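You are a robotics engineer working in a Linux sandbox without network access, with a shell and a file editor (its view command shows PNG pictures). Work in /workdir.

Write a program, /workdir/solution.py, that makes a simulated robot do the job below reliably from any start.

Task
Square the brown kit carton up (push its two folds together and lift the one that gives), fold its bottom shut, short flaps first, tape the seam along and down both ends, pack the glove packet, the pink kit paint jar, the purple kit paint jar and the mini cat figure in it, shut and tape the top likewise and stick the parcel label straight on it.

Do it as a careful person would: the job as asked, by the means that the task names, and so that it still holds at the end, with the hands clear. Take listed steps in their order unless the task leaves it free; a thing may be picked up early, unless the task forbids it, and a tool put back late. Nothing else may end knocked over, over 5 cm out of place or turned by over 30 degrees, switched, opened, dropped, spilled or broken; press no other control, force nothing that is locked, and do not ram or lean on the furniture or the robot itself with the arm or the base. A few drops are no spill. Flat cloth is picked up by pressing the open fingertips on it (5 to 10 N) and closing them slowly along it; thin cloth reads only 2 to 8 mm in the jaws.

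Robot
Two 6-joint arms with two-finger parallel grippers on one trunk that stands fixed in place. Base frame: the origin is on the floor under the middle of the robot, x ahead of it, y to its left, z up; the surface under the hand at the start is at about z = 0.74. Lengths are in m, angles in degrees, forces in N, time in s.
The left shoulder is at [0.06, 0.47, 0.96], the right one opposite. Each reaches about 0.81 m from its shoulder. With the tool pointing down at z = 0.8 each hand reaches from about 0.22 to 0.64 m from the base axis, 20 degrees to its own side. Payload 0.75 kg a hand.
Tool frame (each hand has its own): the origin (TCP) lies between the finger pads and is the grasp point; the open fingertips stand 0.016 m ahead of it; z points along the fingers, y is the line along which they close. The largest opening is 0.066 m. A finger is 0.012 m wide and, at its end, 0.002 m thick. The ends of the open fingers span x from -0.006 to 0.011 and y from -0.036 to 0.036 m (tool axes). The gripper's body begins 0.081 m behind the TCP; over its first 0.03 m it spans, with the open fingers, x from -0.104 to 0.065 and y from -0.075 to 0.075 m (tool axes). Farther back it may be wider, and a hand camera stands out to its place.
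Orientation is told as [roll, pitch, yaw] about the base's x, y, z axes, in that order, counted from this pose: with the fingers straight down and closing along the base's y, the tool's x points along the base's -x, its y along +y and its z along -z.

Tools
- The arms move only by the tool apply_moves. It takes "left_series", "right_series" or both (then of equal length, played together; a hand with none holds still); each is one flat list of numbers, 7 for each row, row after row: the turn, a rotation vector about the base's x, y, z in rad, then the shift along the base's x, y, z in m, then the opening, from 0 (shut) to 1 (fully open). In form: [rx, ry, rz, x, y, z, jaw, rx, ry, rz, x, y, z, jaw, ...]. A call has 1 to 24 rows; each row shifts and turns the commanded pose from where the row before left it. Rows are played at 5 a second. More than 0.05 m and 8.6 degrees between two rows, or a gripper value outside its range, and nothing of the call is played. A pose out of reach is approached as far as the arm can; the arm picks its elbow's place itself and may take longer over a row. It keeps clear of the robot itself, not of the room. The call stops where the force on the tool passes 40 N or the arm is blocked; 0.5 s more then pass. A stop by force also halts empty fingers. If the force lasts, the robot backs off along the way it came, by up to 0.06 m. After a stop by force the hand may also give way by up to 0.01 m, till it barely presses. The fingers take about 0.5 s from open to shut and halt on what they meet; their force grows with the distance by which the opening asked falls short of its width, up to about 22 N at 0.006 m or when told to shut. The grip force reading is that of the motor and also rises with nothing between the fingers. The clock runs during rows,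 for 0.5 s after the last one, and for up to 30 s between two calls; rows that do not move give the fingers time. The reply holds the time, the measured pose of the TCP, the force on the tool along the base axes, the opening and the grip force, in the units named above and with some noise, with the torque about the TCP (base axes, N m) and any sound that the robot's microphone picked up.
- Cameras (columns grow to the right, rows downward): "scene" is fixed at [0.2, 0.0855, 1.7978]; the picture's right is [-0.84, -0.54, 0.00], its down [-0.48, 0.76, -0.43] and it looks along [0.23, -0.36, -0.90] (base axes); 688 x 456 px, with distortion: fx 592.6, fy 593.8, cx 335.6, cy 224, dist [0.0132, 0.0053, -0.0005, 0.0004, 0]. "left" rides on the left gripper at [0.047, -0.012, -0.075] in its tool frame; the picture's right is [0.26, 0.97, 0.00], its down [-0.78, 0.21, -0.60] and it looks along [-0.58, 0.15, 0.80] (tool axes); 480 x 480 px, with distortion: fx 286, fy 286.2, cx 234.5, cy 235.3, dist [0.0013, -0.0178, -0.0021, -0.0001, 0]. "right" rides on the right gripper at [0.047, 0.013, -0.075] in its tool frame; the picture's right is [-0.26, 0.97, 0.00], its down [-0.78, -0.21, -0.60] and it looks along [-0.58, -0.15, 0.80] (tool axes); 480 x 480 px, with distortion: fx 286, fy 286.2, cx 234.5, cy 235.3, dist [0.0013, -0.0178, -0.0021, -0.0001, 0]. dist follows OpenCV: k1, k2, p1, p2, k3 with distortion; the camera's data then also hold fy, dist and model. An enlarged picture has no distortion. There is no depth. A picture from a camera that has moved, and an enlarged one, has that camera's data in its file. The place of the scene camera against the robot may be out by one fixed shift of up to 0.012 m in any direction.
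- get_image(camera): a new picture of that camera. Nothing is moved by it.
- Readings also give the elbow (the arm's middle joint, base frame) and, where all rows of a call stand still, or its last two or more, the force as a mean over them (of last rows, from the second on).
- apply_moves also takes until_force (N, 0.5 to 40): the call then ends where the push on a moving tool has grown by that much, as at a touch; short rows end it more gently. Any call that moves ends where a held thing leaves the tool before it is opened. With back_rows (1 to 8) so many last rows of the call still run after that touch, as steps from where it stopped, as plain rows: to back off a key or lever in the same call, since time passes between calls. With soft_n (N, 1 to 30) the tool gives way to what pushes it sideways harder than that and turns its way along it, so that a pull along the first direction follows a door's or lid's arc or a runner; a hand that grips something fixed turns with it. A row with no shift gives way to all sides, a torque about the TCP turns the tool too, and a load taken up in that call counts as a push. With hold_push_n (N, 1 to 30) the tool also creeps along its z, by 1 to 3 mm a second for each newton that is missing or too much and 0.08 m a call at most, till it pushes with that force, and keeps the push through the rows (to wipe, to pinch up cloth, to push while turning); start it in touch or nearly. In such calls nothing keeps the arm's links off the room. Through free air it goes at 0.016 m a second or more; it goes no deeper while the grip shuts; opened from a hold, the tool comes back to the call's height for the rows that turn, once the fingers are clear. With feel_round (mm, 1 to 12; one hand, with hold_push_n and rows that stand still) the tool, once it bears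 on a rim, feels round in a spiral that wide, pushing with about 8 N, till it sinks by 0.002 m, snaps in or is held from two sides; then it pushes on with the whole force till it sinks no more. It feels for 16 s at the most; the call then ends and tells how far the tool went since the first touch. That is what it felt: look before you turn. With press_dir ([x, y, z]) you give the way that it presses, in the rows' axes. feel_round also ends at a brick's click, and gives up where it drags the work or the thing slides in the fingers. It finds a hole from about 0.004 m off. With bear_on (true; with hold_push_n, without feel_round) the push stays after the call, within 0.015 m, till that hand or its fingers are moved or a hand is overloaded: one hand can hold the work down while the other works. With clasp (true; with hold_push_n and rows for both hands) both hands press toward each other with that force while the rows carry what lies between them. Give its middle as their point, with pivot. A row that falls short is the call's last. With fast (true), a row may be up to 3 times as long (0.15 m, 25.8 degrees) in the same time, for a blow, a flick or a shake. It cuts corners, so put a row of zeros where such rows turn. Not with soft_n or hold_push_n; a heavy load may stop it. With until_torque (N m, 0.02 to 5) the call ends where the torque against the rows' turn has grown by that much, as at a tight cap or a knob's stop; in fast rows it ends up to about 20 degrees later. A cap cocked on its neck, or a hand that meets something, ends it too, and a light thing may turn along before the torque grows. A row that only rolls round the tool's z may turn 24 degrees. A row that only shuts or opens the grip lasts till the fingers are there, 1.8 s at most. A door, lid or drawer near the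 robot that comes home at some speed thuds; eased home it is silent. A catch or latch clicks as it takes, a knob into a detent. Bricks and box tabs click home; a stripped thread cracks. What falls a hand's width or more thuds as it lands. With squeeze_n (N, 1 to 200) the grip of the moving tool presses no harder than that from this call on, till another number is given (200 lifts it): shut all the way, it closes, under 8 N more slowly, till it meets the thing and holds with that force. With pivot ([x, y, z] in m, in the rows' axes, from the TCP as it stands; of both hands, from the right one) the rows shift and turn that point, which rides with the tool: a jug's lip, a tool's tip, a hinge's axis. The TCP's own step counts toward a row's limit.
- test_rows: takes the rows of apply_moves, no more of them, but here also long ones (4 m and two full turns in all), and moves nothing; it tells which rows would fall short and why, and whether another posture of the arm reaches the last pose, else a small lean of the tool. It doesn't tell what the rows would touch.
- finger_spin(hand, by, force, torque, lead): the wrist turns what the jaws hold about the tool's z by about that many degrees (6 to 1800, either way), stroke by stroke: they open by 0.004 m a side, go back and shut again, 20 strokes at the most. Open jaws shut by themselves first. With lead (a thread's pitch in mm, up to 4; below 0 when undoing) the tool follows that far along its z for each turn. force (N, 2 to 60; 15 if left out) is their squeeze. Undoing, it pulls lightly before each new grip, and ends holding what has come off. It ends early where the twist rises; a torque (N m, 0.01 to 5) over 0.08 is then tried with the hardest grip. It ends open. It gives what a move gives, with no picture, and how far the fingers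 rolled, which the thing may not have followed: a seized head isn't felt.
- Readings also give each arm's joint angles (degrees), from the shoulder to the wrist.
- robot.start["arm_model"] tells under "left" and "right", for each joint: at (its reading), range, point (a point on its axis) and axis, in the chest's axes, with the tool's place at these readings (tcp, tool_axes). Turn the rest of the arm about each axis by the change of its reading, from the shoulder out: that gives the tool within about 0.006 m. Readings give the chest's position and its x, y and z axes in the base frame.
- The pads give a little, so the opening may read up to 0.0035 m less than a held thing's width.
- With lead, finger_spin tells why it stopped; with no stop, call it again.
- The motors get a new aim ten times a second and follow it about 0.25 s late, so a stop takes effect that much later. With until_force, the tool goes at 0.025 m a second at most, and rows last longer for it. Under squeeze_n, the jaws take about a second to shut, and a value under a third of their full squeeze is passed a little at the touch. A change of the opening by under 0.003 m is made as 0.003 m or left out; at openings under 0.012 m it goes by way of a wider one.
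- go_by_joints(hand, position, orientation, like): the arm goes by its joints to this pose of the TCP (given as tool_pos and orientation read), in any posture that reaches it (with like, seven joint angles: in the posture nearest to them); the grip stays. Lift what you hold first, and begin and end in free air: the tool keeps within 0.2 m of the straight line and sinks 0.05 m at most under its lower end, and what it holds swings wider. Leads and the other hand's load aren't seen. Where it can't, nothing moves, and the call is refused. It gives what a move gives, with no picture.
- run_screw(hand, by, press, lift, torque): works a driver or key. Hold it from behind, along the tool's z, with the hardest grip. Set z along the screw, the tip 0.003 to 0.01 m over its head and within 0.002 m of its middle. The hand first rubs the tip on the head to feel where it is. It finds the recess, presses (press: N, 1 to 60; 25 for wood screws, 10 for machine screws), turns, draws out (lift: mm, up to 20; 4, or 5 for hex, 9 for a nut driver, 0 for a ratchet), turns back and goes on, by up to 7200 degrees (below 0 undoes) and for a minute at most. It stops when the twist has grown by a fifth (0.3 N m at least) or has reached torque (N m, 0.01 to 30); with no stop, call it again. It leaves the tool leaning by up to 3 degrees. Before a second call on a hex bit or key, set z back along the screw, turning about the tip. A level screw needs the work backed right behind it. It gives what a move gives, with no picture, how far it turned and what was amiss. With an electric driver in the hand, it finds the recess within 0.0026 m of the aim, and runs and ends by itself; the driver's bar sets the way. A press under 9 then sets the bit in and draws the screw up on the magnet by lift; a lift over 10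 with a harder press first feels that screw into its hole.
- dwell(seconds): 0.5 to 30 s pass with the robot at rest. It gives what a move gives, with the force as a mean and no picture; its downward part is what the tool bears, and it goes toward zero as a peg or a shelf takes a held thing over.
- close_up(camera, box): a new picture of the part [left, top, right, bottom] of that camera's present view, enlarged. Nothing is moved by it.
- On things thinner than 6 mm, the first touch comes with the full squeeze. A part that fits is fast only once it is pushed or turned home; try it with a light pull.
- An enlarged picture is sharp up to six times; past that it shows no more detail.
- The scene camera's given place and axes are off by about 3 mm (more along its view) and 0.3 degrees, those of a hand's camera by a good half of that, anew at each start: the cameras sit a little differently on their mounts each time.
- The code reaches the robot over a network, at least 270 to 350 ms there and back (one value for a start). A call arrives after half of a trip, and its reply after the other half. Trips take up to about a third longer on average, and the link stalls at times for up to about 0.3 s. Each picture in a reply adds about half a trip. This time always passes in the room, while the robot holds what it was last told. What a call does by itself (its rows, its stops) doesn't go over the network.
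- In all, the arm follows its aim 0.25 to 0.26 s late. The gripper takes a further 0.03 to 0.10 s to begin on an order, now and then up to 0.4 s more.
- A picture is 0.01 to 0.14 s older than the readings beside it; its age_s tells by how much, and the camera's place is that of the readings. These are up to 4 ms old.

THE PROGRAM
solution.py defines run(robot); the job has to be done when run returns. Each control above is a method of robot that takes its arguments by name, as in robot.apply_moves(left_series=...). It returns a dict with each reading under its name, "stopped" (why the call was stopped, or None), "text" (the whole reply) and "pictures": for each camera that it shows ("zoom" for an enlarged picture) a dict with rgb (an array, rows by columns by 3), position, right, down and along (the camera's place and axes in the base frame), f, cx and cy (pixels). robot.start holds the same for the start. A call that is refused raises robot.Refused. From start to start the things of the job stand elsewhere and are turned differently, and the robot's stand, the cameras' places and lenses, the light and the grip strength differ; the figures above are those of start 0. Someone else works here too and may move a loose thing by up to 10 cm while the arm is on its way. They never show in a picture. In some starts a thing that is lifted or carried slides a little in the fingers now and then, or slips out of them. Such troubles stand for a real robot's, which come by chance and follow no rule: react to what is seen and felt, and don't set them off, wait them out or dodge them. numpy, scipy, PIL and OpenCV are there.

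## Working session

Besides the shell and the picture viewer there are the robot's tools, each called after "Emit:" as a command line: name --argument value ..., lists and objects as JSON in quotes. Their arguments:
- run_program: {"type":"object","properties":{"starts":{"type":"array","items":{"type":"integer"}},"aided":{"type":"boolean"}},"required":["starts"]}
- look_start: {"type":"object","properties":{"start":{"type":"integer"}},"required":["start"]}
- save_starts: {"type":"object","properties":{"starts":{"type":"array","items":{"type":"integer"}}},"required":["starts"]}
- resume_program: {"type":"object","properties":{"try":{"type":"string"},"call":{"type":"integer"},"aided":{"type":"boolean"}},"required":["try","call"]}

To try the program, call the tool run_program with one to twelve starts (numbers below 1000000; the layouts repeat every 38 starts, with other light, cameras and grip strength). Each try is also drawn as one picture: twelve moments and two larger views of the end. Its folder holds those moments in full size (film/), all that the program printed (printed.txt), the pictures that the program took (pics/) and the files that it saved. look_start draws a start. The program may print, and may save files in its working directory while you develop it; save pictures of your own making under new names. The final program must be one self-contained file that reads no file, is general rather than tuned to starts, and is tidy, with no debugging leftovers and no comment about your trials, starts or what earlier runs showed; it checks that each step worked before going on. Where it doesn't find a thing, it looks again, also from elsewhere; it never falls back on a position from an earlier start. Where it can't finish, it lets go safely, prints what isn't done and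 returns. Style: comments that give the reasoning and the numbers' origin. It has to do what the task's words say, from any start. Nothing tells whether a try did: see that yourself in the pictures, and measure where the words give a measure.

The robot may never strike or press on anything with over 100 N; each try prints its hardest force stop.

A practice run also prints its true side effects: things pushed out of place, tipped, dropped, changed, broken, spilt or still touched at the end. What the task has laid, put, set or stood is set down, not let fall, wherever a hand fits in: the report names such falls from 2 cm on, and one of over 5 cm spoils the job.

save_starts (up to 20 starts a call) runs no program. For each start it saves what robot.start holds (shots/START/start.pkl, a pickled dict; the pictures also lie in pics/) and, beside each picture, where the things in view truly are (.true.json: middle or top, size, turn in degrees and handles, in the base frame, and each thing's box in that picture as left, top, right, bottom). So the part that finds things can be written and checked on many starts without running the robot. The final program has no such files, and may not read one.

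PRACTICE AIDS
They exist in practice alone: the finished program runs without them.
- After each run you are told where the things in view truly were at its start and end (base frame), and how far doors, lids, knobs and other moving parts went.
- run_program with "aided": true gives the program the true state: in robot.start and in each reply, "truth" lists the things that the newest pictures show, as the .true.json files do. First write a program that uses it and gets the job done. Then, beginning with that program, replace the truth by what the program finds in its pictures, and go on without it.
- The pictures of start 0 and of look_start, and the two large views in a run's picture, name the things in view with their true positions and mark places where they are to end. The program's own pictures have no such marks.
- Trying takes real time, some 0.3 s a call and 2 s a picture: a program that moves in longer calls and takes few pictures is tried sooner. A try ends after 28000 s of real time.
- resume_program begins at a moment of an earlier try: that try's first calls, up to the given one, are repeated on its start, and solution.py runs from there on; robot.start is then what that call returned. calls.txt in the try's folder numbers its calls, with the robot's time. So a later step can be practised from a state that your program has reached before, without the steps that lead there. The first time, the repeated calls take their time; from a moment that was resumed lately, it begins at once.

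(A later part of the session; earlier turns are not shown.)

```bash
cd /workdir && cat src/e_eyes.py
```

```text
# ---------------------------------------------------------------- finding things

PACKET, PINK, PURPLE, CAT = 'glove packet', 'pink jar', 'purple jar', 'cat figure'
FEEDER, EMPTY, GUN, LEAFLET = 'label feeder', 'empty feeder', 'tape gun', 'leaflet'
SIZES = {PACKET: (0.09, 0.048, 0.026), PINK: (0.048, 0.048, 0.05), PURPLE: (0.048, 0.048, 0.05), CAT: (0.048, 0.031, 0.077),
         FEEDER: (0.12, 0.145, 0.077), EMPTY: (0.12, 0.145, 0.077), GUN: (0.31, 0.13, 0.06), LEAFLET: (0.1, 0.43, 0.29)}
# Where these boxes lie in their things' frames, if not at the origin. The leaflet leans back.
MIDDLES = {FEEDER: pose((0, 0.014, -0.0375)), EMPTY: pose((0, 0.014, -0.0375)), GUN: pose((-0.035, -0.009, 0)),
           LEAFLET: pose((0.087, 0, 0.125), rot(Y, 15))}
JAR = [(1, ring(0, 0.0158, 0.025)), (-0.8, ring(0.0162, 0.022, 0.025))]
# For each thing: the height of its frame, the turns to try, and its pattern, measured in close-ups.
# The feeder's frame is that of the label, which juts out toward -y. The gun's is its roll's,
# and the leaflet's is in the middle of its foot.
LOOKS = {
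    PINK: (0.025, [0], [('pink', *patch) for patch in JAR]),
    PURPLE: (0.025, [0], [('purple', *patch) for patch in JAR]),
    PACKET: (0.013, range(0, 360, 10), [('blue', 0.8, border(-0.045, 0.045, 0, 0.024, 0.013, -0.004, 0.002)),
                                        ('blue', -0.6, border(-0.045, 0.045, -0.024, 0, 0.013, -0.004, 0.002)),
                                        ('light', 0.5, border(-0.045, 0.045, -0.024, 0, 0.013, -0.004, 0.002)),
                                        ('light', -0.5, border(-0.045, 0.045, -0.024, 0, 0.013, 0.004, 0.002))]),
    FEEDER: (0.075, range(0, 360, 6), [('light', 1, border(-0.038, 0.038, -0.057, 0.057, 0, -0.005, 0.0025)),
                                       ('light', -0.7, border(-0.038, 0.038, -0.057, 0.057, 0, 0.005, 0.0025)),
                                       ('light', -0.3, rectangle(-0.055, 0.055, 0.06, 0.08, 0, 0.005))]),
    EMPTY: (0.075, np.arange(-42, 43, 6), [('dark', weight, border(-0.06, 0.06, -0.0325, 0.0855, z, width))
                                           for weight, z, width in ((0.7, 0, -0.006), (0.3, -0.075, -0.006), (-0.5, 0, 0.006))]),
    GUN: (0.029, range(0, 360, 5), [('red', 0.4, ring(0.026, 0.037, 0.025, 0.003)), ('orange', 0.3, ring(0.039, 0.05, 0.025, 0.003)),
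                                    ('red', 0.4, rectangle(-0.185, -0.07, -0.034, -0.015, 0)),
                                    ('red', -0.2, rectangle(-0.185, -0.07, -0.054, -0.036, 0)),
                                    ('red', -0.2, rectangle(-0.185, -0.07, -0.013, 0.005, 0))]),
    LEAFLET: (0, range(-20, 21, 2), [('white', 1, rectangle(0.002, 0.014, -0.21, 0.21, 0.003, 0.006)),
                                     ('white', -1, rectangle(-0.014, -0.002, -0.21, 0.21, 0, 0.006))])}
# A gun that has fallen may stand on edge, on its roller or on its roll: how it is then turned, and
# the height of its frame. Points inside its handle, its roll and its loose tape show from any side.
RING = np.array([[cos(a), sin(a), 0] for a in range(0, 360, 12)])
GUN_RESTS = [(rot(Y, -6.4) @ rot(X, 90), 0.059), (rot(Y, -19) @ rot(X, -90), 0.05)]
GUN_CORE = [('red', weight, np.vstack([(x, -0.0235, 0) + radius * RING[::3, ::-1] for x in np.linspace(-0.18, -0.07, 20)]))
            for weight, radius in ((0.5, 0.009), (-0.4, 0.025))] + [
    ('orange', 0.3, 0.046 * RING),
    ('orange', 0.3, np.vstack([np.linspace((0.07, -0.003, z), (0.11, -0.055, z), 20) for z in (-0.015, 0, 0.015)]))]
# The cat is as grey as the table and shows only by its shape, here in mm: head, body, muzzle,
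# ears, arms and legs.
CAT_PARTS = np.array([[(0, 1.5, 17), (18, 14.7, 14.5)], [(0, 0.5, -9), (13.5, 12.5, 14)], [(0, -11.5, 14), (6, 5, 4)]]
                     + [[(sign * x, 0.5, z), half] for sign in (-1, 1) for x, z, half in (
                         (11.5, 34, (5, 3, 7)), (16.5, -10.5, (6, 5, 10)), (8, -27.5, (5, 8, 10.5)))]) / 1000
CAT_RESTS = [np.eye(3), rot(X, -90)]  # on its feet or on its back; on its face it looks much the same
# The scores from which a match is believed, about midway between true and false ones.
SURE = {PINK: 0.5, PURPLE: 0.5, PACKET: 0.33, FEEDER: 0.4, EMPTY: 0.33, GUN: 0.33, CAT: 0.28, LEAFLET: 0.2}
# Each hand looks from these places (x, y, height) at these spots on the table, with its wrist
# rolled by so much. They differ in all the joints, so that each joint's error shows.
SURVEY = {'left': [((0.27, 0.27, 1.10), (0.42, 0.28), 0), ((0.36, 0.27, 1.09), (0.54, 0.14), 60),
                   ((0.45, 0.17, 1.04), (0.47, -0.12), 60), ((0.42, 0.07, 1.08), (0.52, -0.12), 120),
                   ((0.30, 0.03, 1.02), (0.42, -0.22), -120), ((0.26, 0.12, 1.08), (0.42, -0.04), 0)],
          'right': [((0.30, -0.52, 1.09), (0.47, -0.60), 0), ((0.44, -0.46, 1.06), (0.46, -0.62), 120),
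                    ((0.47, -0.42, 1.05), (0.45, -0.20), 60), ((0.42, -0.14, 1.07), (0.52, 0.0), -120),
                    ((0.29, -0.12, 1.05), (0.45, -0.25), 120), ((0.27, -0.33, 1.10), (0.44, -0.22), 0)]}


def box_points(size):
    x, y, z = np.asarray(size) / 2
    return solid((-z, -x, x, -y, y), (z, -x, x, -y, y), 0.012)


def standing(x, y, z, yaw):
    return pose((x, y, z), rot(Z, yaw))


def toppled(frame):
    return bool(frame[2, 2] < 0.5)


class Eyes(Body):
    def __init__(self, robot):
        super().__init__(robot)
        self.box = None
        self.places = {}  # the frames of the loose things on the table
        self.confirmed = self.front = self.left_edge = None
        self.overhead = View(robot.start['pictures']['scene'])
        self.overhead_fix = np.eye(4)
        self.mounts = {side: inv(arm.read_pose) @ camera_pose(robot.start['pictures'][side])
                       for side, arm in self.arms.items()}
        self.mount_fix = dict.fromkeys(HANDS, np.eye(4))
        self.homes = {side: self.choose_home(side) for side in HANDS}

    def choose_home(self, side):
        """Where the scene camera looks over an arm, that arm waits turned outward."""
        work = np.array(list(product(np.arange(0.26, 0.6, 0.05), np.arange(-0.28, 0.06, 0.05), (TABLE, 0.98))))
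        sight = cKDTree(np.linspace(work, self.overhead.T[:3, 3], 50).reshape(-1, 3))

        def clear(T):
            return min(sight.query(at(T, hand_points(side, OPENING)))[0].min(),
                       sight.query(link_points(side, ik(side, T)))[0].min() - LINK_RADIUS, 0.025)

        turns = (0, 25, 50, 75, 100) if side == 'left' else (0, -25, -50, -75)
        return max((turned(HOME[side], Z, turn, SHOULDER[side]) for turn in turns), key=clear)

    def things(self, without=()):
        return [(frame @ MIDDLES.get(name, np.eye(4)), SIZES[name]) for name, frame in self.places.items() if name not in without]

    def around(self, without=()):
        """The things on the table and the carton as boxes, less the named things and flaps."""
        return self.things(without) + (self.box.parts(without) if self.box else [])

    def aim_camera(self, side, eye, target, roll):
        """The tool's pose for a look at the target, which is kept above the fingers in the picture."""
        along = unit(np.subtract(target, eye))
        outward = unit((np.asarray(eye) - SHOULDER[side]) * vec(1, 1, 0))
        right = unit(np.cross(rot(along, roll) @ (outward + Z), along))
        axes = rot(right, -16) @ np.column_stack([right, np.cross(along, right), along])
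        return pose(eye, axes) @ inv(self.mounts[side])

    def view(self, picture, side=None):
        """A picture with its camera's corrected pose, and with the robot masked out."""
        view = View(picture)
        if side:
            q = ik(side, view.given @ inv(self.mounts[side]))
            view.side, view.q = side, self.arms[side].q if q is None else q
        self.place_camera(view)
        for arm in self.arms.values():
            if arm.side == side:
                for finger in finger_points(arm.width):
                    view.hide(at(arm.true_pose(view.q), finger), 8)
            else:
                view.hide_balls(at(arm.tcp, hand_points(arm.side, arm.width)[::3]), 0.016)
                view.hide_balls(np.vstack([link_points(arm.side, arm.q + arm.zero), SHOULDER[arm.side] - 0.06 * Z]), 0.055)
        view.balance()
        return view

    def place_camera(self, view):
        side = view.side
        view.T = (self.arms[side].true_pose(view.q) @ self.mounts[side] @ self.mount_fix[side] if side
                  else self.overhead_fix @ view.given)

    def look(self, camera):
        return self.view(self.call('get_image', camera=camera)['pictures'][camera], camera if camera in HANDS else None)

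    def look_down(self, middle, radius):
        """An enlarged part of the scene camera's picture."""
        half = self.overhead.K[0, 0] * radius / norm(middle - self.overhead.T[:3, 3]) * vec(1.3, 1)
        last = np.subtract(self.overhead.free.shape[::-1], 1)
        corners = np.clip(np.clip(self.overhead.pixels(middle), 0, last) + [-half, half], 0, last)
        return self.view(self.call('close_up', camera='scene', box=corners.astype(int).ravel().tolist())['pictures']['zoom'])

    def go_home(self, *sides):
        for side in sides:
            if norm(self.arms[side].goal - self.homes[side]) > 0.001:
                self.travel(side, self.homes[side], self.around())
            if self.arms[side].lost:
                self.jump(side, self.arms[side].aim)

    def look_round(self, side, stations):
        """Views from those of these stations that the hand has room for."""
        views = []
        for eye, target, roll in stations:
            T = self.aim_camera(side, eye, (*target, TABLE), roll)
            if self.rate(side, [[T]], self.around(), OPENING)[0] > 0.012:
                self.travel(side, T, self.around(), OPENING)
                views.append(self.look(side))
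        self.go_home(side)
        return views

    def look_everywhere(self):
        views = [self.look('scene'), self.look_down(vec(0.45, -0.23, TABLE), 0.25), self.look_down(vec(0.45, 0.17, 0.77), 0.22)]
        return views + [view for side in HANDS for view in self.look_round(side, SURVEY[side])]

    def find_edges(self, views):
        """The table's front and left edges: where the plan of it gets darker along its whole length."""
        light, points = plan(views, 'light', TABLE), grid(TABLE)
        xs, ys = points[:, 0, 0], points[0, :, 1]
        rise = np.median((np.roll(light, -1, 0) - np.roll(light, 1, 0))[:, (ys > -0.7) & (ys < 0.3)], 1)
        fall = np.median((np.roll(light, 1, 1) - np.roll(light, -1, 1))[(xs > 0.35) & (xs < 0.7)], 0)
        self.front = xs[np.argmax(rise * (xs > 0.16) * (xs < 0.33))]
        fall[-1] = 0.05  # where no edge shows, the table goes on beyond the plan
        self.left_edge = ys[np.argmax(fall * (ys > 0.3))]

    def match(self, name, views, near=vec(0.45, 0, 0), radius=1.0, decoys=(), fallen=(False,)):
        """The score and the frame of a thing's best match within that distance from a point;
        fallen tells whether it is sought as it should stand, toppled, or both."""
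        points = grid(TABLE + 0.03)
        away = lambda point: np.linalg.norm((points - point)[..., :2], axis=-1)
        x, y = points[..., 0], points[..., 1]
        allowed = (away(near) < radius) & (x > self.front + 0.02) & (y < self.left_edge - 0.015)
        allowed &= x > 0.58 if name == LEAFLET else x < 0.7
        for decoy in decoys:
            allowed &= away(decoy) > 0.03
        if name == CAT:
            return self.match_cat(views, near, radius, allowed, [CAT_RESTS[rest] for rest in fallen])
        height, yaws, pattern = LOOKS[name]
        if name == EMPTY:  # it looks alike from all four sides
            yaws = yaws + heading(self.places[name][:3, 0])
        matches, looks = [], [(np.eye(3), height, pattern)] + [(*rest, GUN_CORE) for rest in GUN_RESTS if name == GUN and any(fallen)]
        for R, height, pattern in looks:
            pattern = [(colour, weight, points @ R.T) for colour, weight, points in pattern]
            score = lambda T: likeness(views, pattern, T)[0]
            frame = refine(score, search(views, pattern, TABLE + height, yaws, allowed), 3 * (len(yaws) > 1))
            matches.append((score(frame), frame @ pose(R=R)))
        return max(matches, key=lambda match: match[0])

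    def match_cat(self, views, near, radius, allowed, rests):
        """Drawing the cat is slow, so it is only tried where something grey stands up from the table."""
        points = grid(TABLE + 0.03)
        for T, size in self.around([CAT]):
            allowed &= (np.abs(at(inv(T), points)) - np.divide(size, 2))[..., :2].max(-1) > 0.008
        matches = [(0, pose(near))]
        for R in rests:
            parts = np.stack([CAT_PARTS[:, 0] @ R.T, np.abs(CAT_PARTS[:, 1] @ R.T)], 1)
            half = np.abs(R[2]) @ SIZES[CAT] / 2
            relief = (np.prod([plan(views, 'relief', TABLE + k * half) for k in (0.8, 1.17, 1.55)], 0) ** (1 / 3) + 1e-6) * allowed
            peaks = np.argwhere((relief == ndimage.maximum_filter(relief, 9)) & allowed)
            spots = [(points[i, j], relief[i, j] / relief.max()) for i, j in peaks] if radius > 0.03 else [(near, 1)]
            for spot, share in sorted(spots, key=lambda spot: -spot[1])[:4]:
                score, frame = match_figure(views, parts, vec(*spot[:2], TABLE + half), range(0, 360, 15), 0.032 if toppled(R) else 0.02)
                matches.append((score * (1 + share) / 2, frame @ pose(R=R)))
        return max(matches, key=lambda match: match[0])

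    def survey(self):
        """Finds everything, and with it the errors of the arms and cameras."""
        for side in HANDS + HANDS:  # one hand may be in the other's way at first
            if norm(self.arms[side].goal[:3, 3] - self.homes[side][:3, 3]) > 0.001:
                self.jump(side, ik(side, self.homes[side]))
        for _ in range(3):
            views = self.look_everywhere()
            # Only the scene camera is well placed as yet, so its wide picture counts four times.
            flat = search(views[:1] * 3 + views, FLAT, TABLE, range(-150, -29, 5), grid(0)[..., 0] < 0.66)
            if self.calibrate(views[1:], flat):
                break
        else:
            raise Trouble('the flat carton is not to be seen')
        self.place_camera(views[0])
        self.find_edges(views)
        for name in (LEAFLET, FEEDER, GUN, PINK, PURPLE, PACKET, CAT):
            score, self.places[name] = self.match(name, views)
            if score < SURE[name]:
                self.find_again(name)

    def look_closer(self, name, near):
        side = min(HANDS, key=lambda side: norm(near - SHOULDER[side]))
        back = unit((SHOULDER[side] - near) * vec(1, 1, 0))
        far = max(0.07, norm(near - SHOULDER[side]) - 0.58)
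        eyes = [(near + out * rot(Z, aside) @ back, aside) for out in (far, far + 0.09) for aside in (-45, 45)]
        views = [self.look_down(near, 0.15)] + self.look_round(side, [((*eye[:2], 1.05), near[:2], roll) for eye, roll in eyes])
        return self.match(name, views, near, 0.14 + 0.06 * (name == GUN), fallen=(False, True))

    def find_again(self, name):
        """Looks for a thing from several sides near its last place, and then all over the table."""
        self.go_home(*HANDS)
        matches, views = [self.look_closer(name, self.places[name][:3, 3])], []
        while matches[-1][0] < SURE[name] and len(matches) < 4:
            views = views or self.look_everywhere()
            guess = self.match(name, views, decoys=[frame[:3, 3] for _, frame in matches], fallen=(False, True))[1]
            matches.append(self.look_closer(name, guess[:3, 3]))
        score, self.places[name] = max(matches, key=lambda match: match[0])
        if score < 0.6 * SURE[name]:
            raise Trouble(f'the {name} is not to be seen')

    def check_place(self, side, name):
        """Looks at a thing from the hand just over it, or else from the scene camera. Gives the move
        from its supposed place to its true one, or None if the way to it has to be planned anew."""
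        old = self.places[name]
        view = self.look(side) if side else self.look_down(old[:3, 3], 0.17)
        # Someone may have moved it by 10 cm. One picture doesn't do to find the cat that far off.
        score, frame = max((self.match(name, [view], old[:3, 3], radius, fallen=[toppled(old)])
                            for radius in (0.02, 0.11)[:2 - (name == CAT)]), key=lambda match: match[0])
        if score >= SURE[name] * (1.25 if name == CAT else 1):  # a faint match of the cat may be 1 cm off
            self.places[name] = slid(old, (*(frame - old)[:2, 3], wrap(heading(frame[:3, 0]) - heading(old[:3, 0]), 180)))
        elif old is not self.confirmed:
            self.find_again(name)
            if norm((self.places[name] - old)[:2, 3]) < 0.01:  # it is there, but shows badly from above
                self.confirmed = self.places[name]
            return None
        return self.places[name] @ inv(old) if norm((self.places[name] - old)[:2, 3]) < 0.025 else None

    def calibrate(self, views, first):
        """Fits the errors of the arms and cameras, so that all views agree on the flat carton's
        edges. The spreads are those that the robot's description gives, in degrees and mm."""
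        arm_spread = [0.7, 0.4, 0.4, 2.5, 1.5, 2.5] + [3] * 3 + [0.15] * 3 + [1.5] * 3 + [0.2] * 3
        spread = vec(30, 30, 10, *[8] * 3, *[0.3] * 3, *arm_spread * 2)
        edges, self.box = flat_edges(), Tube(first)

        def adopt(p):
            self.box.frame = slid(first, p[:3] * (0.001, 0.001, 1))
            self.overhead_fix = nudge(p[3:9], self.overhead.given[:3, 3])
            for (side, arm), (zero, base, mount) in zip(self.arms.items(), p[9:].reshape(2, 3, 6)):
                arm.zero, arm.base, self.mount_fix[side] = zero, nudge(base, SHOULDER[side]), nudge(mount)
            for view in views:
                self.place_camera(view)

        def misses(p):
            adopt(p)
            points = at(self.box.frame, edges[:, 0])
            return [((view.pixels(points[found]) - pixels[found]) * normals[found]).sum(1)
                    for view, (found, pixels, normals) in zip(views, steps)]

        def costs(p):
            # Edges that were mistaken for others weigh little; neighbours share their errors.
            miss, scale = np.concatenate(misses(p)), reach / 5
            return np.r_[np.sign(miss) * scale * np.sqrt(np.log1p((miss / scale) ** 2)) / 2, p / spread]

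        p = np.zeros(len(spread))
        images = [tint(view, 'brown') * np.exp(np.minimum(view.colours[..., 0], 0)) for view in views]
        for reach in (40, 25, 12, 5, 3):
            adopt(p)
            steps = [find_steps(view, image, at(self.box.frame, edges), reach, 0.15) for view, image in zip(views, images)]
            p = least_squares(costs, p, x_scale=spread, max_nfev=6).x
        good = [(view.side, (np.abs(miss) < 1).sum()) for view, miss in zip(views, misses(p))]
        return all(sum(count for other, count in good if other == side) > 100 for side in HANDS)
```

```bash
cd /workdir && cat src/i_tape.py
```

```text
# ---------------------------------------------------------------- taping
# The gun's frame lies in the middle of its roll: x points to its head, and z is up as it lies
# on the table. Its measures are from close-ups. The fingers lean by 45 degrees, so that a
# longer part of their pads bears on the handle and the gun doesn't droop. The hand's camera is
# toward the roll: that way the wrist can turn the gun from one end of the carton to the other.

ROLLER, ROLLER_RADIUS, HANDLE = vec(0.105, -0.06, 0), 0.012, 0.022
GUN_HOLD = tool((-0.083, -0.0245, -0.01), X - Z, -Y)
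GUN_POINTS = np.vstack([ring + z * Z for z in (-0.029, 0, 0.029) for ring in (0.054 * RING, ROLLER + 0.012 * RING[::3])]
                       + [np.linspace((-0.06, y, z), (-0.187, y, z), 10) for y in (-0.035, -0.012) for z in (-0.015, 0.015)]
                       + [np.linspace((0.04, -0.01, z), (0.094, -0.033, z), 5) for z in (-0.029, 0.029)])
# The faces that the tape runs over: where the roller's axle is at the end's upper edge or the
# seam's middle, the way along the face, and its outward normal.
END = -(LENGTH / 2 + BOARD + ROLLER_RADIUS) * X, Z, -X
SEAM = (BOARD + ROLLER_RADIUS) * Z, X, Z
# The loose tape between the roll and the roller, 48 mm wide, and the table on either side of it.
LOOSE_TAPE = [('orange', weight, np.vstack([np.linspace((0.07, -0.003, z), (0.11, -0.048, z), 15) for z in np.r_[zs, -zs]]))
              for weight, zs in ((1, np.arange(0.001, 0.024, 0.002)), (-1, np.arange(0.025, 0.04, 0.002)))]
UPRIGHT_GUN = 80  # at this slope the fingers are right over the roller


class Taper(Packer):
    gun_home = None  # where the gun has to go back to, while it is away from there

    def within_wrist(self, place):
        """The wrist has its stop where the gun points straight away from the shoulder. Such a gun
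        is gripped a few degrees askew, and the jaws turn it to the pose that is given back."""
        def reached(place):
            track = [self.right.joints_for(shifted(place @ GUN_HOLD, rise * Z), 0.005) for rise in (0.08, -0.005)]
            return all(q is not None and abs(q[3]) < 172 for q in track) and abs(track[0][3] - track[1][3]) < 90

        places = [turned(place, Z, turn, at(place, GUN_HOLD[:3, 3])) for turn in sorted(range(-12, 13), key=abs)]
        return next(filter(reached, places), place)

    def tip_gun(self):
        """A gun that stands on edge is pushed at the top of its roll, till it tips onto its plate."""
        place = self.places[GUN]
        top, out = place[:3, 3] + 0.034 * Z, place[:3, 2]
        outward = unit((top - SHOULDER['right']) * vec(1, 1, 0))

        def path(lean, turn):
            return [fingers(top + off * out + rise * Z, outward * sin(lean) - Z * cos(lean), rot(Z, turn) @ out)
                    for off, rise in ((0.055, 0.08), (0.055, 0), (-0.035, 0), (-0.035, 0.06))]

        above, *push = path(*self.best('right', path, product((0, 15, 30), (0, 180, 90, 270)), self.around([GUN])))
        self.travel('right', above, self.around(), 0)
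        self.settle('right')
        self.move({'right': push}, speed=0.05)
        self.places[GUN] = standing(*(top - 0.08 * out)[:2], TABLE + LOOKS[GUN][0], heading(place[:3, 0]))
        self.find_again(GUN)

    def take_gun(self):
        if GUN not in self.places:  # it has slipped out of the fingers
            self.places[GUN] = self.gun_lost
            self.find_again(GUN)
        for _ in range(7):
            if toppled(self.places[GUN]):
                self.tip_gun()
                continue
            self.travel('right', shifted(self.within_wrist(self.places[GUN]) @ GUN_HOLD, 0.07 * Z), self.around([GUN]), 0.05)
            self.settle('right')
            if self.check_place('right', GUN) is None:
                continue
            place = self.within_wrist(self.places[GUN])
            T = place @ GUN_HOLD
            q = self.right.joints_for(T, 0.005)
            if q is None or abs(q[3] - self.right.aim[3]) > 90:  # the wrist has to go round the other way
                continue
            self.move({'right': shifted(T, 0.05 * Z)})
            self.settle('right')
            if self.descend('right', T):
                self.grip('right', 0.028, rest=1)
                self.grip('right', 0, rest=3, squeeze_n=200)
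                if self.shift('right', 0.08 * Z) and abs(self.right.width - HANDLE) < 0.004:
                    del self.places[GUN]
                    self.hold = turned(GUN_HOLD, Y, -3)
                    self.gun_home = place if self.gun_home is None else self.gun_home
                    self.right.load = at(inv(GUN_HOLD), GUN_POINTS)
                    return
                if self.right.width > 0.015:
                    self.move({'right': T}, speed=0.05)
            self.grip('right', 0.05, rest=2)
            self.move({'right': shifted(T, 0.08 * Z)})
        raise Trouble('the tape gun cannot be picked up')

    def sight_gun(self):
        """The gun droops in the jaws by 1 to 6 degrees as it is lifted, and each degree takes its
        roller 3 mm aside. Held at the far end, it mostly shows that to the scene camera."""
        view = self.look_down(at(self.right.tcp @ inv(self.hold), ROLLER), 0.12)
        holds = [turned(GUN_HOLD, Y, droop) for droop in np.arange(-20, 10, 0.25)]
        scores = [likeness([view], LOOSE_TAPE, self.right.tcp @ inv(hold))[0] for hold in holds]
        if max(scores) > 0.5:
            self.hold = holds[np.argmax(scores)]
            self.right.load = at(inv(self.hold), GUN_POINTS)
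        return max(scores)

    def check_gun(self):
        if self.right.width < 0.015:
            self.right.load = np.zeros((0, 3))
            place = self.right.tcp @ inv(self.hold)
            self.gun_lost = standing(*place[:2, 3], self.gun_home[2, 3], heading(place[:3, 0]))
            raise Trouble('the tape gun has slipped out of the fingers')

    def return_gun(self):
        T = self.gun_home @ self.hold
        self.travel('right', shifted(T, 0.07 * Z), self.around())
        self.check_gun()
        self.settle('right')
        self.move({'right': shifted(T, 0.012 * Z)}, speed=0.05)
        self.lower(['right'], 3, 0.012)
        self.grip('right', 0.05, rest=2)
        self.right.load = np.zeros((0, 3))
        self.places[GUN], self.gun_home = self.gun_home, None
        self.shift('right', 0.07 * Z)

    def move_gun(self, place):
        self.gun_home = self.within_wrist(place)
        self.insist(lambda: (self.take_gun(), self.return_gun()), lambda: self.gun_home is None, 'the tape gun cannot be moved')

    def withdraw(self):
        if len(self.right.load) and self.gun_home is not None:
            self.move({'right': shifted(self.right.tcp, 0.06 * Z)}, speed=0.06)
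            self.let_go('left')
            self.go_home('left')
            self.return_gun()
        super().withdraw()

    def hold_seam(self):
        """Presses both long flaps shut near their near end, with one finger on each."""
        box, axes = self.box, self.box.frame[:3, :3]

        def tips(angle):
            return box.on_flap('left', angle, 0.058, -0.06), box.on_flap('right', angle, 0.058, 0.06)

        def place(lean, sign, angle, rise=0.0):
            return fingers(np.mean(tips(angle), 0) + rise * Z, -axes @ (Z + X * tan(lean)), sign * axes @ Y)

        way = self.best('left', lambda *way: [place(*way, 50, 0.03), place(*way, 90)],
                        product((30, 40, 46), (1, -1)), self.around(SIDES), 0.05)
        self.travel('left', place(*way, 50, 0.03), self.around(), 0.064)
        self.settle('left')
        for angle, rise in ((53, 0), (65, 0), (78, 0), (90, 0), (90, -0.015)):
            self.move({'left': place(*way, angle, rise)}, speed=0.05, jaws={'left': norm(np.subtract(*tips(angle))) - 0.002})
        box.flaps.update(left=90, right=90)

    def gun_on(self, face, along, slope, off=0.0):
        """The tool's pose with the roller that far along a face and off it; slope is the angle by
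        which the handle rises from the direction of the near end."""
        origin, way, out = face
        handle = X * cos(slope) + Z * sin(slope)
        R = np.column_stack([-handle, np.cross(handle, Y), Y])
        return self.box.frame @ pose(origin + way * along + out * off - R @ ROLLER, R) @ self.hold

    def roll(self, face, along, slope, off):
        """Goes there, makes up for the lag along the face and gives the sounds that were heard."""
        T = self.gun_on(face, along, slope, off)
        if face is SEAM:  # pressed down, the gun leans aside by a third as much, unseen by the motors
            T = shifted(T, self.box.frame[:3, 1] * min(off, 0) / 3)
        self.move({'right': shifted(T, self.extra)}, speed=0.06)
        self.check_gun()
        self.short = at(T @ inv(self.hold), ROLLER) - at(self.right.tcp @ inv(self.hold), ROLLER)
        out = self.box.frame[:3, :3] @ face[2]
        self.extra = self.extra + 0.6 * (self.short - out * (out @ self.short) * (off < 0.01))
        self.extra *= min(1, 0.015 / max(norm(self.extra), 1e-9))
        sounds, self.heard = self.heard, []
        return sounds

    def tape_up(self, slope):
        """Tapes up the end, which takes three rips, and round its edge. The gun yields downward
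        under the push, by about as much as it is pressed, so the stroke may have to go on high."""
        for press in (0.018, 0.023, 0.028):
            rips = 0
            self.roll(END, -0.052, slope, 0.015)
            for along in np.arange(-0.052, press + 0.01, 0.007):
                for sound in self.roll(END, along, slope, -press):
                    rips = rips + 1 if sound == 'rip' else 0
                if rips >= 3:
                    self.roll(END, along + 0.02, slope, -press)
                    self.roll(END, along + 0.048, slope, -0.008)
                    return
            self.roll(END, 0.045, slope, 0.02)
        raise Trouble('the tape does not stick to the end of the carton')

    def tape_seam(self, start, end):
        """Rolls along with the hand held 10 mm off its aim, which is 5 to 15 N. Where the tape snaps
        or stays silent, it goes back and presses harder; such a patch has a snap of its own."""
        for patch, bearing in enumerate((0.01, 0.012, 0.014)):
            good, press = start, bearing - 0.002
            for along in np.r_[start, np.linspace(start, end, int((end - start) / 0.009) + 2)]:
                sounds = self.roll(SEAM, along, UPRIGHT_GUN, -press)
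                press = np.clip(press + 0.7 * (bearing + self.short[2]), bearing - 0.005, bearing + 0.006)
                if along > good + 0.04 or 'snap' in sounds and not (patch and along < start + 0.01):
                    break
                good = along if sounds else good
            else:
                return
            start = max(good - 0.035, -0.108)
            self.shift('right', 0.028 * Z)
            self.roll(SEAM, start, UPRIGHT_GUN, 0.012)
        raise Trouble('the tape does not stick to the seam')

    def tape(self):
        """Lays one strip up the far end and along the seam. Its way is checked by ear: it rips once
        for each 2 cm that stick, and snaps where it starts anew after a gap."""
        def room(slope):
            path = [self.gun_on(END, along, slope) for along in (0.02, -0.055)]
            return self.rate('right', [path], self.things(), self.right.width, [self.homes['left']], 0.012)[0]

        # The flatter the gun points at the wall, the less the push turns it in the jaws.
        slope, self.extra = max((142, 135, 128, 121), key=room), np.zeros(3)
        self.travel('right', self.gun_on(END, -0.052, slope, 0.025), self.around())
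        self.check_gun()
        self.settle('right')
        self.sight_gun()
        self.hold_seam()
        self.heard = []
        self.tape_up(slope)
        self.roll(SEAM, -0.1, 110, 0.025)
        self.roll(SEAM, -0.099, UPRIGHT_GUN, 0.012)
        self.tape_seam(-0.099, -0.01)
        # The tape and the roller now hold the flaps, and the left hand can give up the seam.
        self.back_off('left', by=0.05)
        self.go_home('left')
        self.tape_seam(-0.01, 0.1)
        self.shift('right', 0.045 * Z)  # the blade cuts the tape as the gun leaves

    def seam_taped(self):
        """A seam that has sprung open fits the picture better with its flaps ajar, by 0.35 or more; a shut
        one by 0.17 at the most. On the tape the board looks lighter or redder than beside it."""
        def band(*ys):
            points = [[(x, sign * y, BOARD) for x in np.linspace(-0.1, 0.08, 90)] for y in ys for sign in (1, -1)]
            colours, seen = self.overview.look_up(self.overview.colours, at(self.box.frame, np.array(points)))
            return (colours @ (1, 2, 0)).reshape(4, 9, 10).mean((0, 2)), seen.reshape(4, 9, 10).min((0, 2)) > 0.5

        sight, ajar = self.sight(self.overview), copy(self.box)
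        ajar.flaps = dict(ajar.flaps, left=53, right=53)
        ajar = sight.fit([ajar], {})
        if sight.score(ajar) > sight.score(self.box) + 0.26:
            self.box = ajar
        (on, seen), (beside, seen_too) = band(0.013, 0.017), band(0.032, 0.036)
        return min(self.box.flaps[name] for name in LONG) > 75 and ((on - beside)[seen & seen_too] < 0.03).sum() <= 1
```

```bash
cd /workdir && cat src/k_job.py && cat dev/ed.py dev/mk.py exp/f3.py
```

```text
# ---------------------------------------------------------------- the job
# The gun reaches both ends and the seam only with the carton near one place and heading. It is
# turned over where both hands meet its long walls head on, and packed where the left hand
# comes down into it upright.

TAPING = (0.36, -0.115, 125)
CLASP = 0.078  # how far below the shut bottom the hands hold the carton: level with its weight
LABEL_LENGTH, LABEL_SPOT = 0.114, vec(0, -0.032, BOARD)  # beside the seam, as the leaflet shows

LABEL = LOOKS[FEEDER][2][:2]
HANGING = pose(LABEL_SPOT + vec(-0.008, 0, 0.072), rot(Y, -35) @ rot(Z, 90))  # the label as it is held over its spot


class Job(Opener):
    label_hold, label_fix = None, np.eye(4)

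    def short_shut(self, *names, spare=0):
        """The long flaps jam on short ones that rest at 86 degrees or less."""
        return min(self.box.flaps[name] for name in names) > 88 + spare

    def begin_bottom(self):
        if isinstance(self.box, Tube):
            self.stand_up(self.work_place(UPSIDE_DOWN)[1])
        else:
            self.pinch('right', 'left')
        if self.box.flaps['near'] < 30:
            # Pushed next to the wall that is held, the first flap squares the carton instead of shearing it.
            self.box.frame = self.box.frame @ pose(-X * sin(self.box.skew) * WIDTH / 2)
            self.box.skew = 0
            # The held flap is bent outward, or the short one would jam on it as the carton gives.
            self.move({'right': self.box.hinge('left', -8) @ inv(self.box.hinge('left', self.box.flaps['left'])) @ self.right.goal})
            self.box.flaps['left'] = -8
            self.fold('left', 'near', [0, 15, 30, 45, 60, 75, 90, 100], 0.063, (15, 5), -0.055 * Y)
        self.fold_short('left', 'near', 162, -0.03 * Y)
        self.let_go('right')
        self.box.flaps['left'] = 0

    def shut_bottom(self):
        def far():
            self.pinch('left', 'right', leans=(-24, -12, -34))
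            self.fold_short('right', 'far', 157)
            self.let_go('left')

        # The first flap comes back up by 10 degrees when the second one is pressed in.
        self.insist(self.begin_bottom, lambda: isinstance(self.box, Box) and self.short_shut('near', spare=8), 'a short bottom flap does not stay shut')
        self.insist(far, lambda: self.short_shut('far'), 'a short bottom flap does not stay shut')

    def station(self, z):
        """The place for taping, as near the middle as the things on the table let the carton turn."""
        x, ring = max(TAPING[0], self.front + 0.09), 0.142 * RING
        places = [standing(x - nearer, TAPING[1] - aside, z, TAPING[2]) for aside in (0, 0.015, 0.03, 0.05) for nearer in (0, 0.015)]
        return max(places, key=lambda K: min(gap(ring + (*K[:2, 3], TABLE + 0.03), self.things()), 0.01))

    def tape_end(self, station):
        def step():
            self.place_box(station, within=0.04)
            self.take_gun()
            self.tape()
            laid.append(True)
            self.return_gun()

        laid = []
        self.insist(step, lambda: laid and self.seam_taped(), 'the tape does not hold', 4)
        if self.gun_home is not None:  # it has slipped on its way back, and may not be needed again
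            with suppress(Trouble):
                self.move_gun(self.gun_home)

    def seal(self):
        """The gun only works up the end that is far from the left arm. So the carton is turned
        round after one strip, and a second one laps over the first."""
        station = self.station(self.box.frame[2, 3])
        self.insist(lambda: (self.place_box(station), self.fold_long()), lambda: min(self.box.flaps[name] for name in LONG) > 37,
                    'the long flaps do not fold', **dict.fromkeys(LONG, range(-70, 80, 4)))
        self.tape_end(station)
        self.box.frame = self.box.frame @ pose(R=rot(Z, 180))
        self.tape_end(station)

    def clasp(self, side, frame, pitch, off):
        """The open tool with its fingertips on a long wall; frame lies between the two hands."""
        out = SIDES[side][0]
        return frame @ fingers(out * (WIDTH / 2 + BOARD + off), -out * cos(pitch) - Z * sin(pitch), X if side == 'left' else -X)

    def flip_stations(self, frame):
        """The frames between the hands as the carton goes over, each with the fingers' pitch. They
        always point down by 12 degrees at the table, to keep the hands off it, and never by more."""
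        start = frame @ pose(-CLASP * Z)
        (x, y), yaw = frame[:2, 3], heading(frame[:3, 0])
        middle = standing(x + 0.02, y, 0.92, yaw)
        end = standing(x + 0.01, y, UPRIGHT - HEIGHT + CLASP + 0.008, yaw) @ pose(R=rot(Y, 180))
        rolls = [(middle @ pose(R=rot(Y, roll)), 12 * cos(roll)) for roll in range(0, 181, 15)]
        return [(start, 12), (shifted(start, 0.02 * Z), 12)] + rolls + [(end, -12)]

    def approach(self, side, frame):
        return [self.clasp(side, frame @ pose((rise - CLASP) * Z), 12, 0.02) for rise in (0.07, 0)]

    def flip_room(self, frame):
        stations = self.flip_stations(frame)
        paths = {side: self.approach(side, frame) + [self.clasp(side, *station, 0) for station in stations[3::3]]
                 + [self.clasp(side, *stations[-1], 0.03)] for side in HANDS}
        return min(self.rate(side, [path], self.things(), 0.06)[0] for side, path in paths.items())

    def swivel(self):
        def step():
            places = [standing(x, y, UPSIDE_DOWN, yaw) for yaw in (178, 190) for x in (0.38, 0.36, 0.34) for y in (-0.12, -0.14)]
            if max(map(self.flip_room, places)) < 0.008:
                self.park_gun()
            self.slide_box(max(places, key=lambda K: min(self.flip_room(K), 0.015)))

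        self.insist(step, lambda: abs(wrap(heading(self.box.frame[:3, 0]) - 184)) < 16 and self.flip_room(self.box.frame) > 0.004,
                    'there is no room to turn the carton over', 5)

    def flip(self):
        stations = self.flip_stations(self.box.frame)
        for side in HANDS:
            self.travel(side, self.approach(side, self.box.frame)[0], self.around(), 0.06)
        self.move({side: self.approach(side, self.box.frame)[1] for side in HANDS})
        self.settle(*HANDS)
        self.move({side: self.clasp(side, *stations[0], -0.009) for side in HANDS}, speed=0.04)
        self.move({side: [self.clasp(side, *station, -0.009) for station in stations[1:]] for side in HANDS}, speed=0.08, turn=25)
        self.lower(HANDS, 2.5, 0.02)
        self.move({side: self.clasp(side, shifted(stations[-1][0], -0.006 * Z), -12, 0.03) for side in HANDS}, speed=0.04)
        self.box = Box(standing(*stations[-1][0][:2, 3], UPRIGHT, heading(self.box.frame[:3, 0])))
        self.find_box()

    def fill(self):
        self.insist(self.splay, lambda: max(self.box.flaps[name] for name in LONG) < -35, 'the long flaps do not hang outward',
                    **dict.fromkeys(LONG, range(-72, 5, 4)))
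        taping = self.station(UPRIGHT)
        self.place_box(taping, self.work_place(UPRIGHT)[1])
        self.pack()
        self.place_box(taping)

    def shut_top(self):
        def step():
            self.pinch('left', 'left')
            for name in ('far', 'near'):
                if not self.short_shut(name):
                    self.fold_short('right', name, 152)
            self.let_go('left')

        self.insist(step, lambda: self.short_shut('far', 'near'), 'a short top flap does not stay shut')

    def on_label(self, frame, tilt, sign, aside, hanging):
        """The left tool on the free end of a label that runs along the frame's y. A hanging label
        follows the pads, so the fingers are then turned aside within their plane."""
        T = frame @ fingers(0 * X, Y * cos(tilt) - Z * sin(tilt), sign * Z)
        return turned(T, sign * T[:3, 1] if hanging else Z, aside, frame[:3, 3])

    def take_label(self):
        """Peels the label off by the end that juts out, and holds it over the carton."""
        def path(*way):
            T = self.on_label(self.places[FEEDER] @ pose((0, 0.016 - LABEL_LENGTH / 2, 0)), *way, False)
            peeled = shifted(T, 0.06 * (Z - self.places[FEEDER][:3, 1]))
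            return [shifted(peeled, 0.08 * Z), peeled, shifted(T, -0.045 * T[:3, 2]), T]

        def can_lay(way):  # also if the label should turn in the fingers
            self.label_hold = way[1:]
            return all(self.can_lay(pose(R=rot(Z, turn))) for turn in (-5, 5, 0))

        for attempt in range(5):
            groups = [list(filter(can_lay, product((20, 30), (1, -1), [aside]))) for aside in (0, -20, 20, -40, 40, -60)]
            if not attempt and max(self.rate('left', [path(*way) for way in group], self.around([FEEDER]), 0.025)[0] for group in groups) < 0.004:
                self.place_box(self.station(UPRIGHT), within=0.012)
                continue
            way = self.prefer('left', path, groups, self.around([FEEDER]), 0.025)
            self.travel('left', path(*way)[2], self.around(), 0.025)
            if self.check_place(None, FEEDER) is None:
                continue
            lifted, peeled, before, grip = path(*way)
            self.move({'left': before})
            self.settle('left')
            self.descend('left', grip, 0.04)
            self.grip('left', 0, rest=3, squeeze_n=200)
            self.move({'left': peeled}, speed=0.04)
            self.move({'left': lifted})
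            self.label_hold = way[1:]
            self.left.load = at(inv(self.laying(32, 20, up=0.04)) @ self.box.frame @ HANGING, rectangle(-0.04, 0.04, -0.06, 0.06, 0, 0.012))
            self.travel('left', self.laying(32, 20, up=0.04), self.around())
            feeder = self.places[FEEDER][:3, 3]
            if self.match(FEEDER, [self.look_down(feeder, 0.13)], feeder, 0.02)[0] < SURE[FEEDER]:
                self.places[EMPTY] = self.places.pop(FEEDER)
                return
            self.left.load = np.zeros((0, 3))
        raise Trouble('the label does not come off its feeder')

    def laying(self, angle, tilt, radius=0.096, up=0.0, back=0.0):
        """The left tool with the label rising at that angle from where its far end belongs."""
        tip = LABEL_SPOT + vec(radius * cos(angle) + back - LABEL_LENGTH / 2, 0, radius * sin(angle) + 0.003 + up)
        return self.on_label(self.box.frame @ self.label_fix @ standing(*tip, 90), tilt, *self.label_hold, True)

    def can_lay(self, fix):
        """Adopts this correction of the hand's poses over the carton, and tells whether they are reached."""
        self.label_fix = fix
        poses = [self.laying(32, 20, up=0.04), self.laying(1, 26), self.laying(1, 26, up=0.03, back=0.09)]
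        return self.rate('left', [poses], self.things())[0] > 0.002

    def find_label(self, view, near):
        score = lambda T: likeness([view], LABEL, T)[0]
        offsets = product(*[np.arange(-0.024, 0.025, 0.006)] * 2, range(-20, 21, 5))
        label = refine(score, max((slid(near, p) for p in offsets), key=score), 3)
        return score(label), label

    def aim_label(self):
        """The label may have turned in the fingers, and the carton may have been moved."""
        for _ in range(3):
            self.settle('left')
            view, frame, fix = self.look_down(self.box.frame[:3, 3], 0.22), self.box.frame, self.label_fix
            score, label = self.find_label(view, frame @ HANGING)
            sight = self.sight(view)
            box = sight.fit([self.box], {})
            if sight.believes(box) and sight.score(box) > sight.score(self.box) + 0.3:
                self.box = box
            if score > 0.35:  # its place along the carton hardly matters, and depends on how it hangs
                miss = inv(HANGING) @ inv(frame) @ label
                label = frame @ HANGING @ pose(miss[:3, 3] * X, miss[:3, :3])
                wanted = HANGING @ inv(label) @ frame @ fix
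                any(self.can_lay(between(fix, wanted, share)) for share in (1, 0.6, 0.3, 0))
            T = self.laying(32, 20, up=0.04)
            if norm((T - self.left.goal)[:3, 3]) < 0.003 and norm(turn_between(T, self.left.goal)) < 0.025:
                return
            self.travel('left', T, self.around())

    def stick_label(self):
        """The label hangs by 35 degrees, so its far end touches first and it is laid down about that.
        The right hand holds it while the left one draws its finger from the glue, and presses it on."""
        def dab(lean, aside, turn, x, rise):
            return self.box.frame @ fingers(LABEL_SPOT + vec(x, 0, rise), -(Z + Y * tan(lean) - X * tan(aside)), rot(Z, turn) @ X)

        self.aim_label()
        self.settle('left')
        self.left.load = np.zeros((0, 3))
        self.move({'left': [self.laying(*step) for step in ((32, 20, 0.094), (20, 22, 0.095), (10, 24), (1, 26))]}, speed=0.035)
        way = self.best('right', lambda *way: [dab(*way, -0.02, 0.04), dab(*way, -0.02, 0.015)],
                        product((10, 25, 35), (0, 15, 30), range(0, 360, 45)), self.around(LONG))
        self.travel('right', dab(*way, -0.02, 0.03), self.around(), 0)
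        self.settle('right')
        self.move({'right': dab(*way, -0.02, -0.008)}, speed=0.04)
        self.grip('left', 0.012, rest=2)
        self.move({'left': [self.laying(1, 26, up=0.007, back=back) for back in (0.012, 0.03)]}, speed=0.02)
        self.move({'left': self.laying(1, 26, up=0.03, back=0.09)})
        presses = [(x, rise) for x in (0.015, 0.045, -0.045) for rise in (0.015, -0.008, 0.015)]
        self.move({'right': [dab(*way, *spot) for spot in [(-0.02, 0.015)] + presses + [(-0.045, 0.05)]]}, speed=0.04)
        self.find_box()
        self.check_label()

    def check_label(self):
        spot = self.box.frame @ standing(*LABEL_SPOT, 90)
        score, label = self.find_label(self.overview, spot)
        if score < 0.25 or abs(wrap(heading(label[:3, 0]) - heading(spot[:3, 0]))) > 6:
            raise Trouble('the label is not seen to lie straight on the carton')

    def give_up(self):
        """Sets down what the hands hold and takes them out of the way, as far as that can be done."""
        def set_down():
            for side, arm in self.arms.items():
                if len(arm.load) and (side == 'left' or self.gun_home is None):
                    self.lower([side], 2, 0.25)
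                    self.release(side, OPENING)

        for step in (set_down, self.withdraw, self.put_back, lambda: self.go_home(*HANDS)):
            with suppress(Exception):
                step()


def run(robot):
    job = Job(robot)
    stages = [('finding the things', [job.survey]),
              ('squaring the carton up', [job.make_room, job.square_up]),
              ('folding its bottom shut', [job.shut_bottom]),
              ('taping the bottom', [job.seal]),
              ('packing the four things', [job.swivel, job.flip, job.fill]),
              ('shutting and taping the top', [job.shut_top, job.seal]),
              ('sticking the label on straight', [job.take_label, job.stick_label]),
              ('putting back what was moved aside', [job.put_back])]
    for done, (_, steps) in enumerate(stages):
        try:
            for step in steps:
                step()
        except Exception as trouble:  # whatever the cause, the hands have to let go
            job.give_up()
            print(f"Stopped: {trouble}. Not done: {', '.join(name for name, _ in stages[done:])}.")
            return
    print('The carton is packed, taped and labelled.')
def sub(f,a,b,n=1):
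    s=open(f).read(); assert a in s,(f,a); open(f,'w').write(s.replace(a,b) if n==0 else s.replace(a,b,n))
def cut(f,a,b,new):
    s=open(f).read(); i=s.index(a); j=s.index(b,i) if b else len(s); open(f,'w').write(s[:i]+new+s[j:])
A,B,C,D,E,F,G,H,I,J,K,X_='src/a_geom.py src/b_motion.py src/c_vision.py src/d_carton.py src/e_eyes.py src/f_sight.py src/g_fold.py src/h_pack.py src/i_tape.py src/j_open.py src/k_job.py src/x_dev.py'.split()
"""mk.py exp/file.py [run_dir ckname]...: builds solution.py from src/[a-w]*.py + the dev helpers + an experiment"""
import sys,pickle,base64,glob,zlib
src=''.join(open(f).read() for f in sorted(glob.glob('src/[a-x]_*.py'))); S=[]
for run,ck in zip(sys.argv[2::2],sys.argv[3::2]):
    for d in sorted(glob.glob(f'runs/{run}')+glob.glob(f'runs/{run}_*')):
        for f in glob.glob(f'{d}/ck_{ck}.pkl'):
            S.append(pickle.load(open(f,'rb'))); print('resume',d,'call',S[-1]['n'])
src+=f'STATES=pickle.loads(zlib.decompress(base64.b64decode({base64.b64encode(zlib.compress(pickle.dumps(S)))!r})))\n'
open('solution.py','w').write(src+open(sys.argv[1]).read())
def run(robot):
    b=Bot(robot,STATES); b.steps(*ALL)
```

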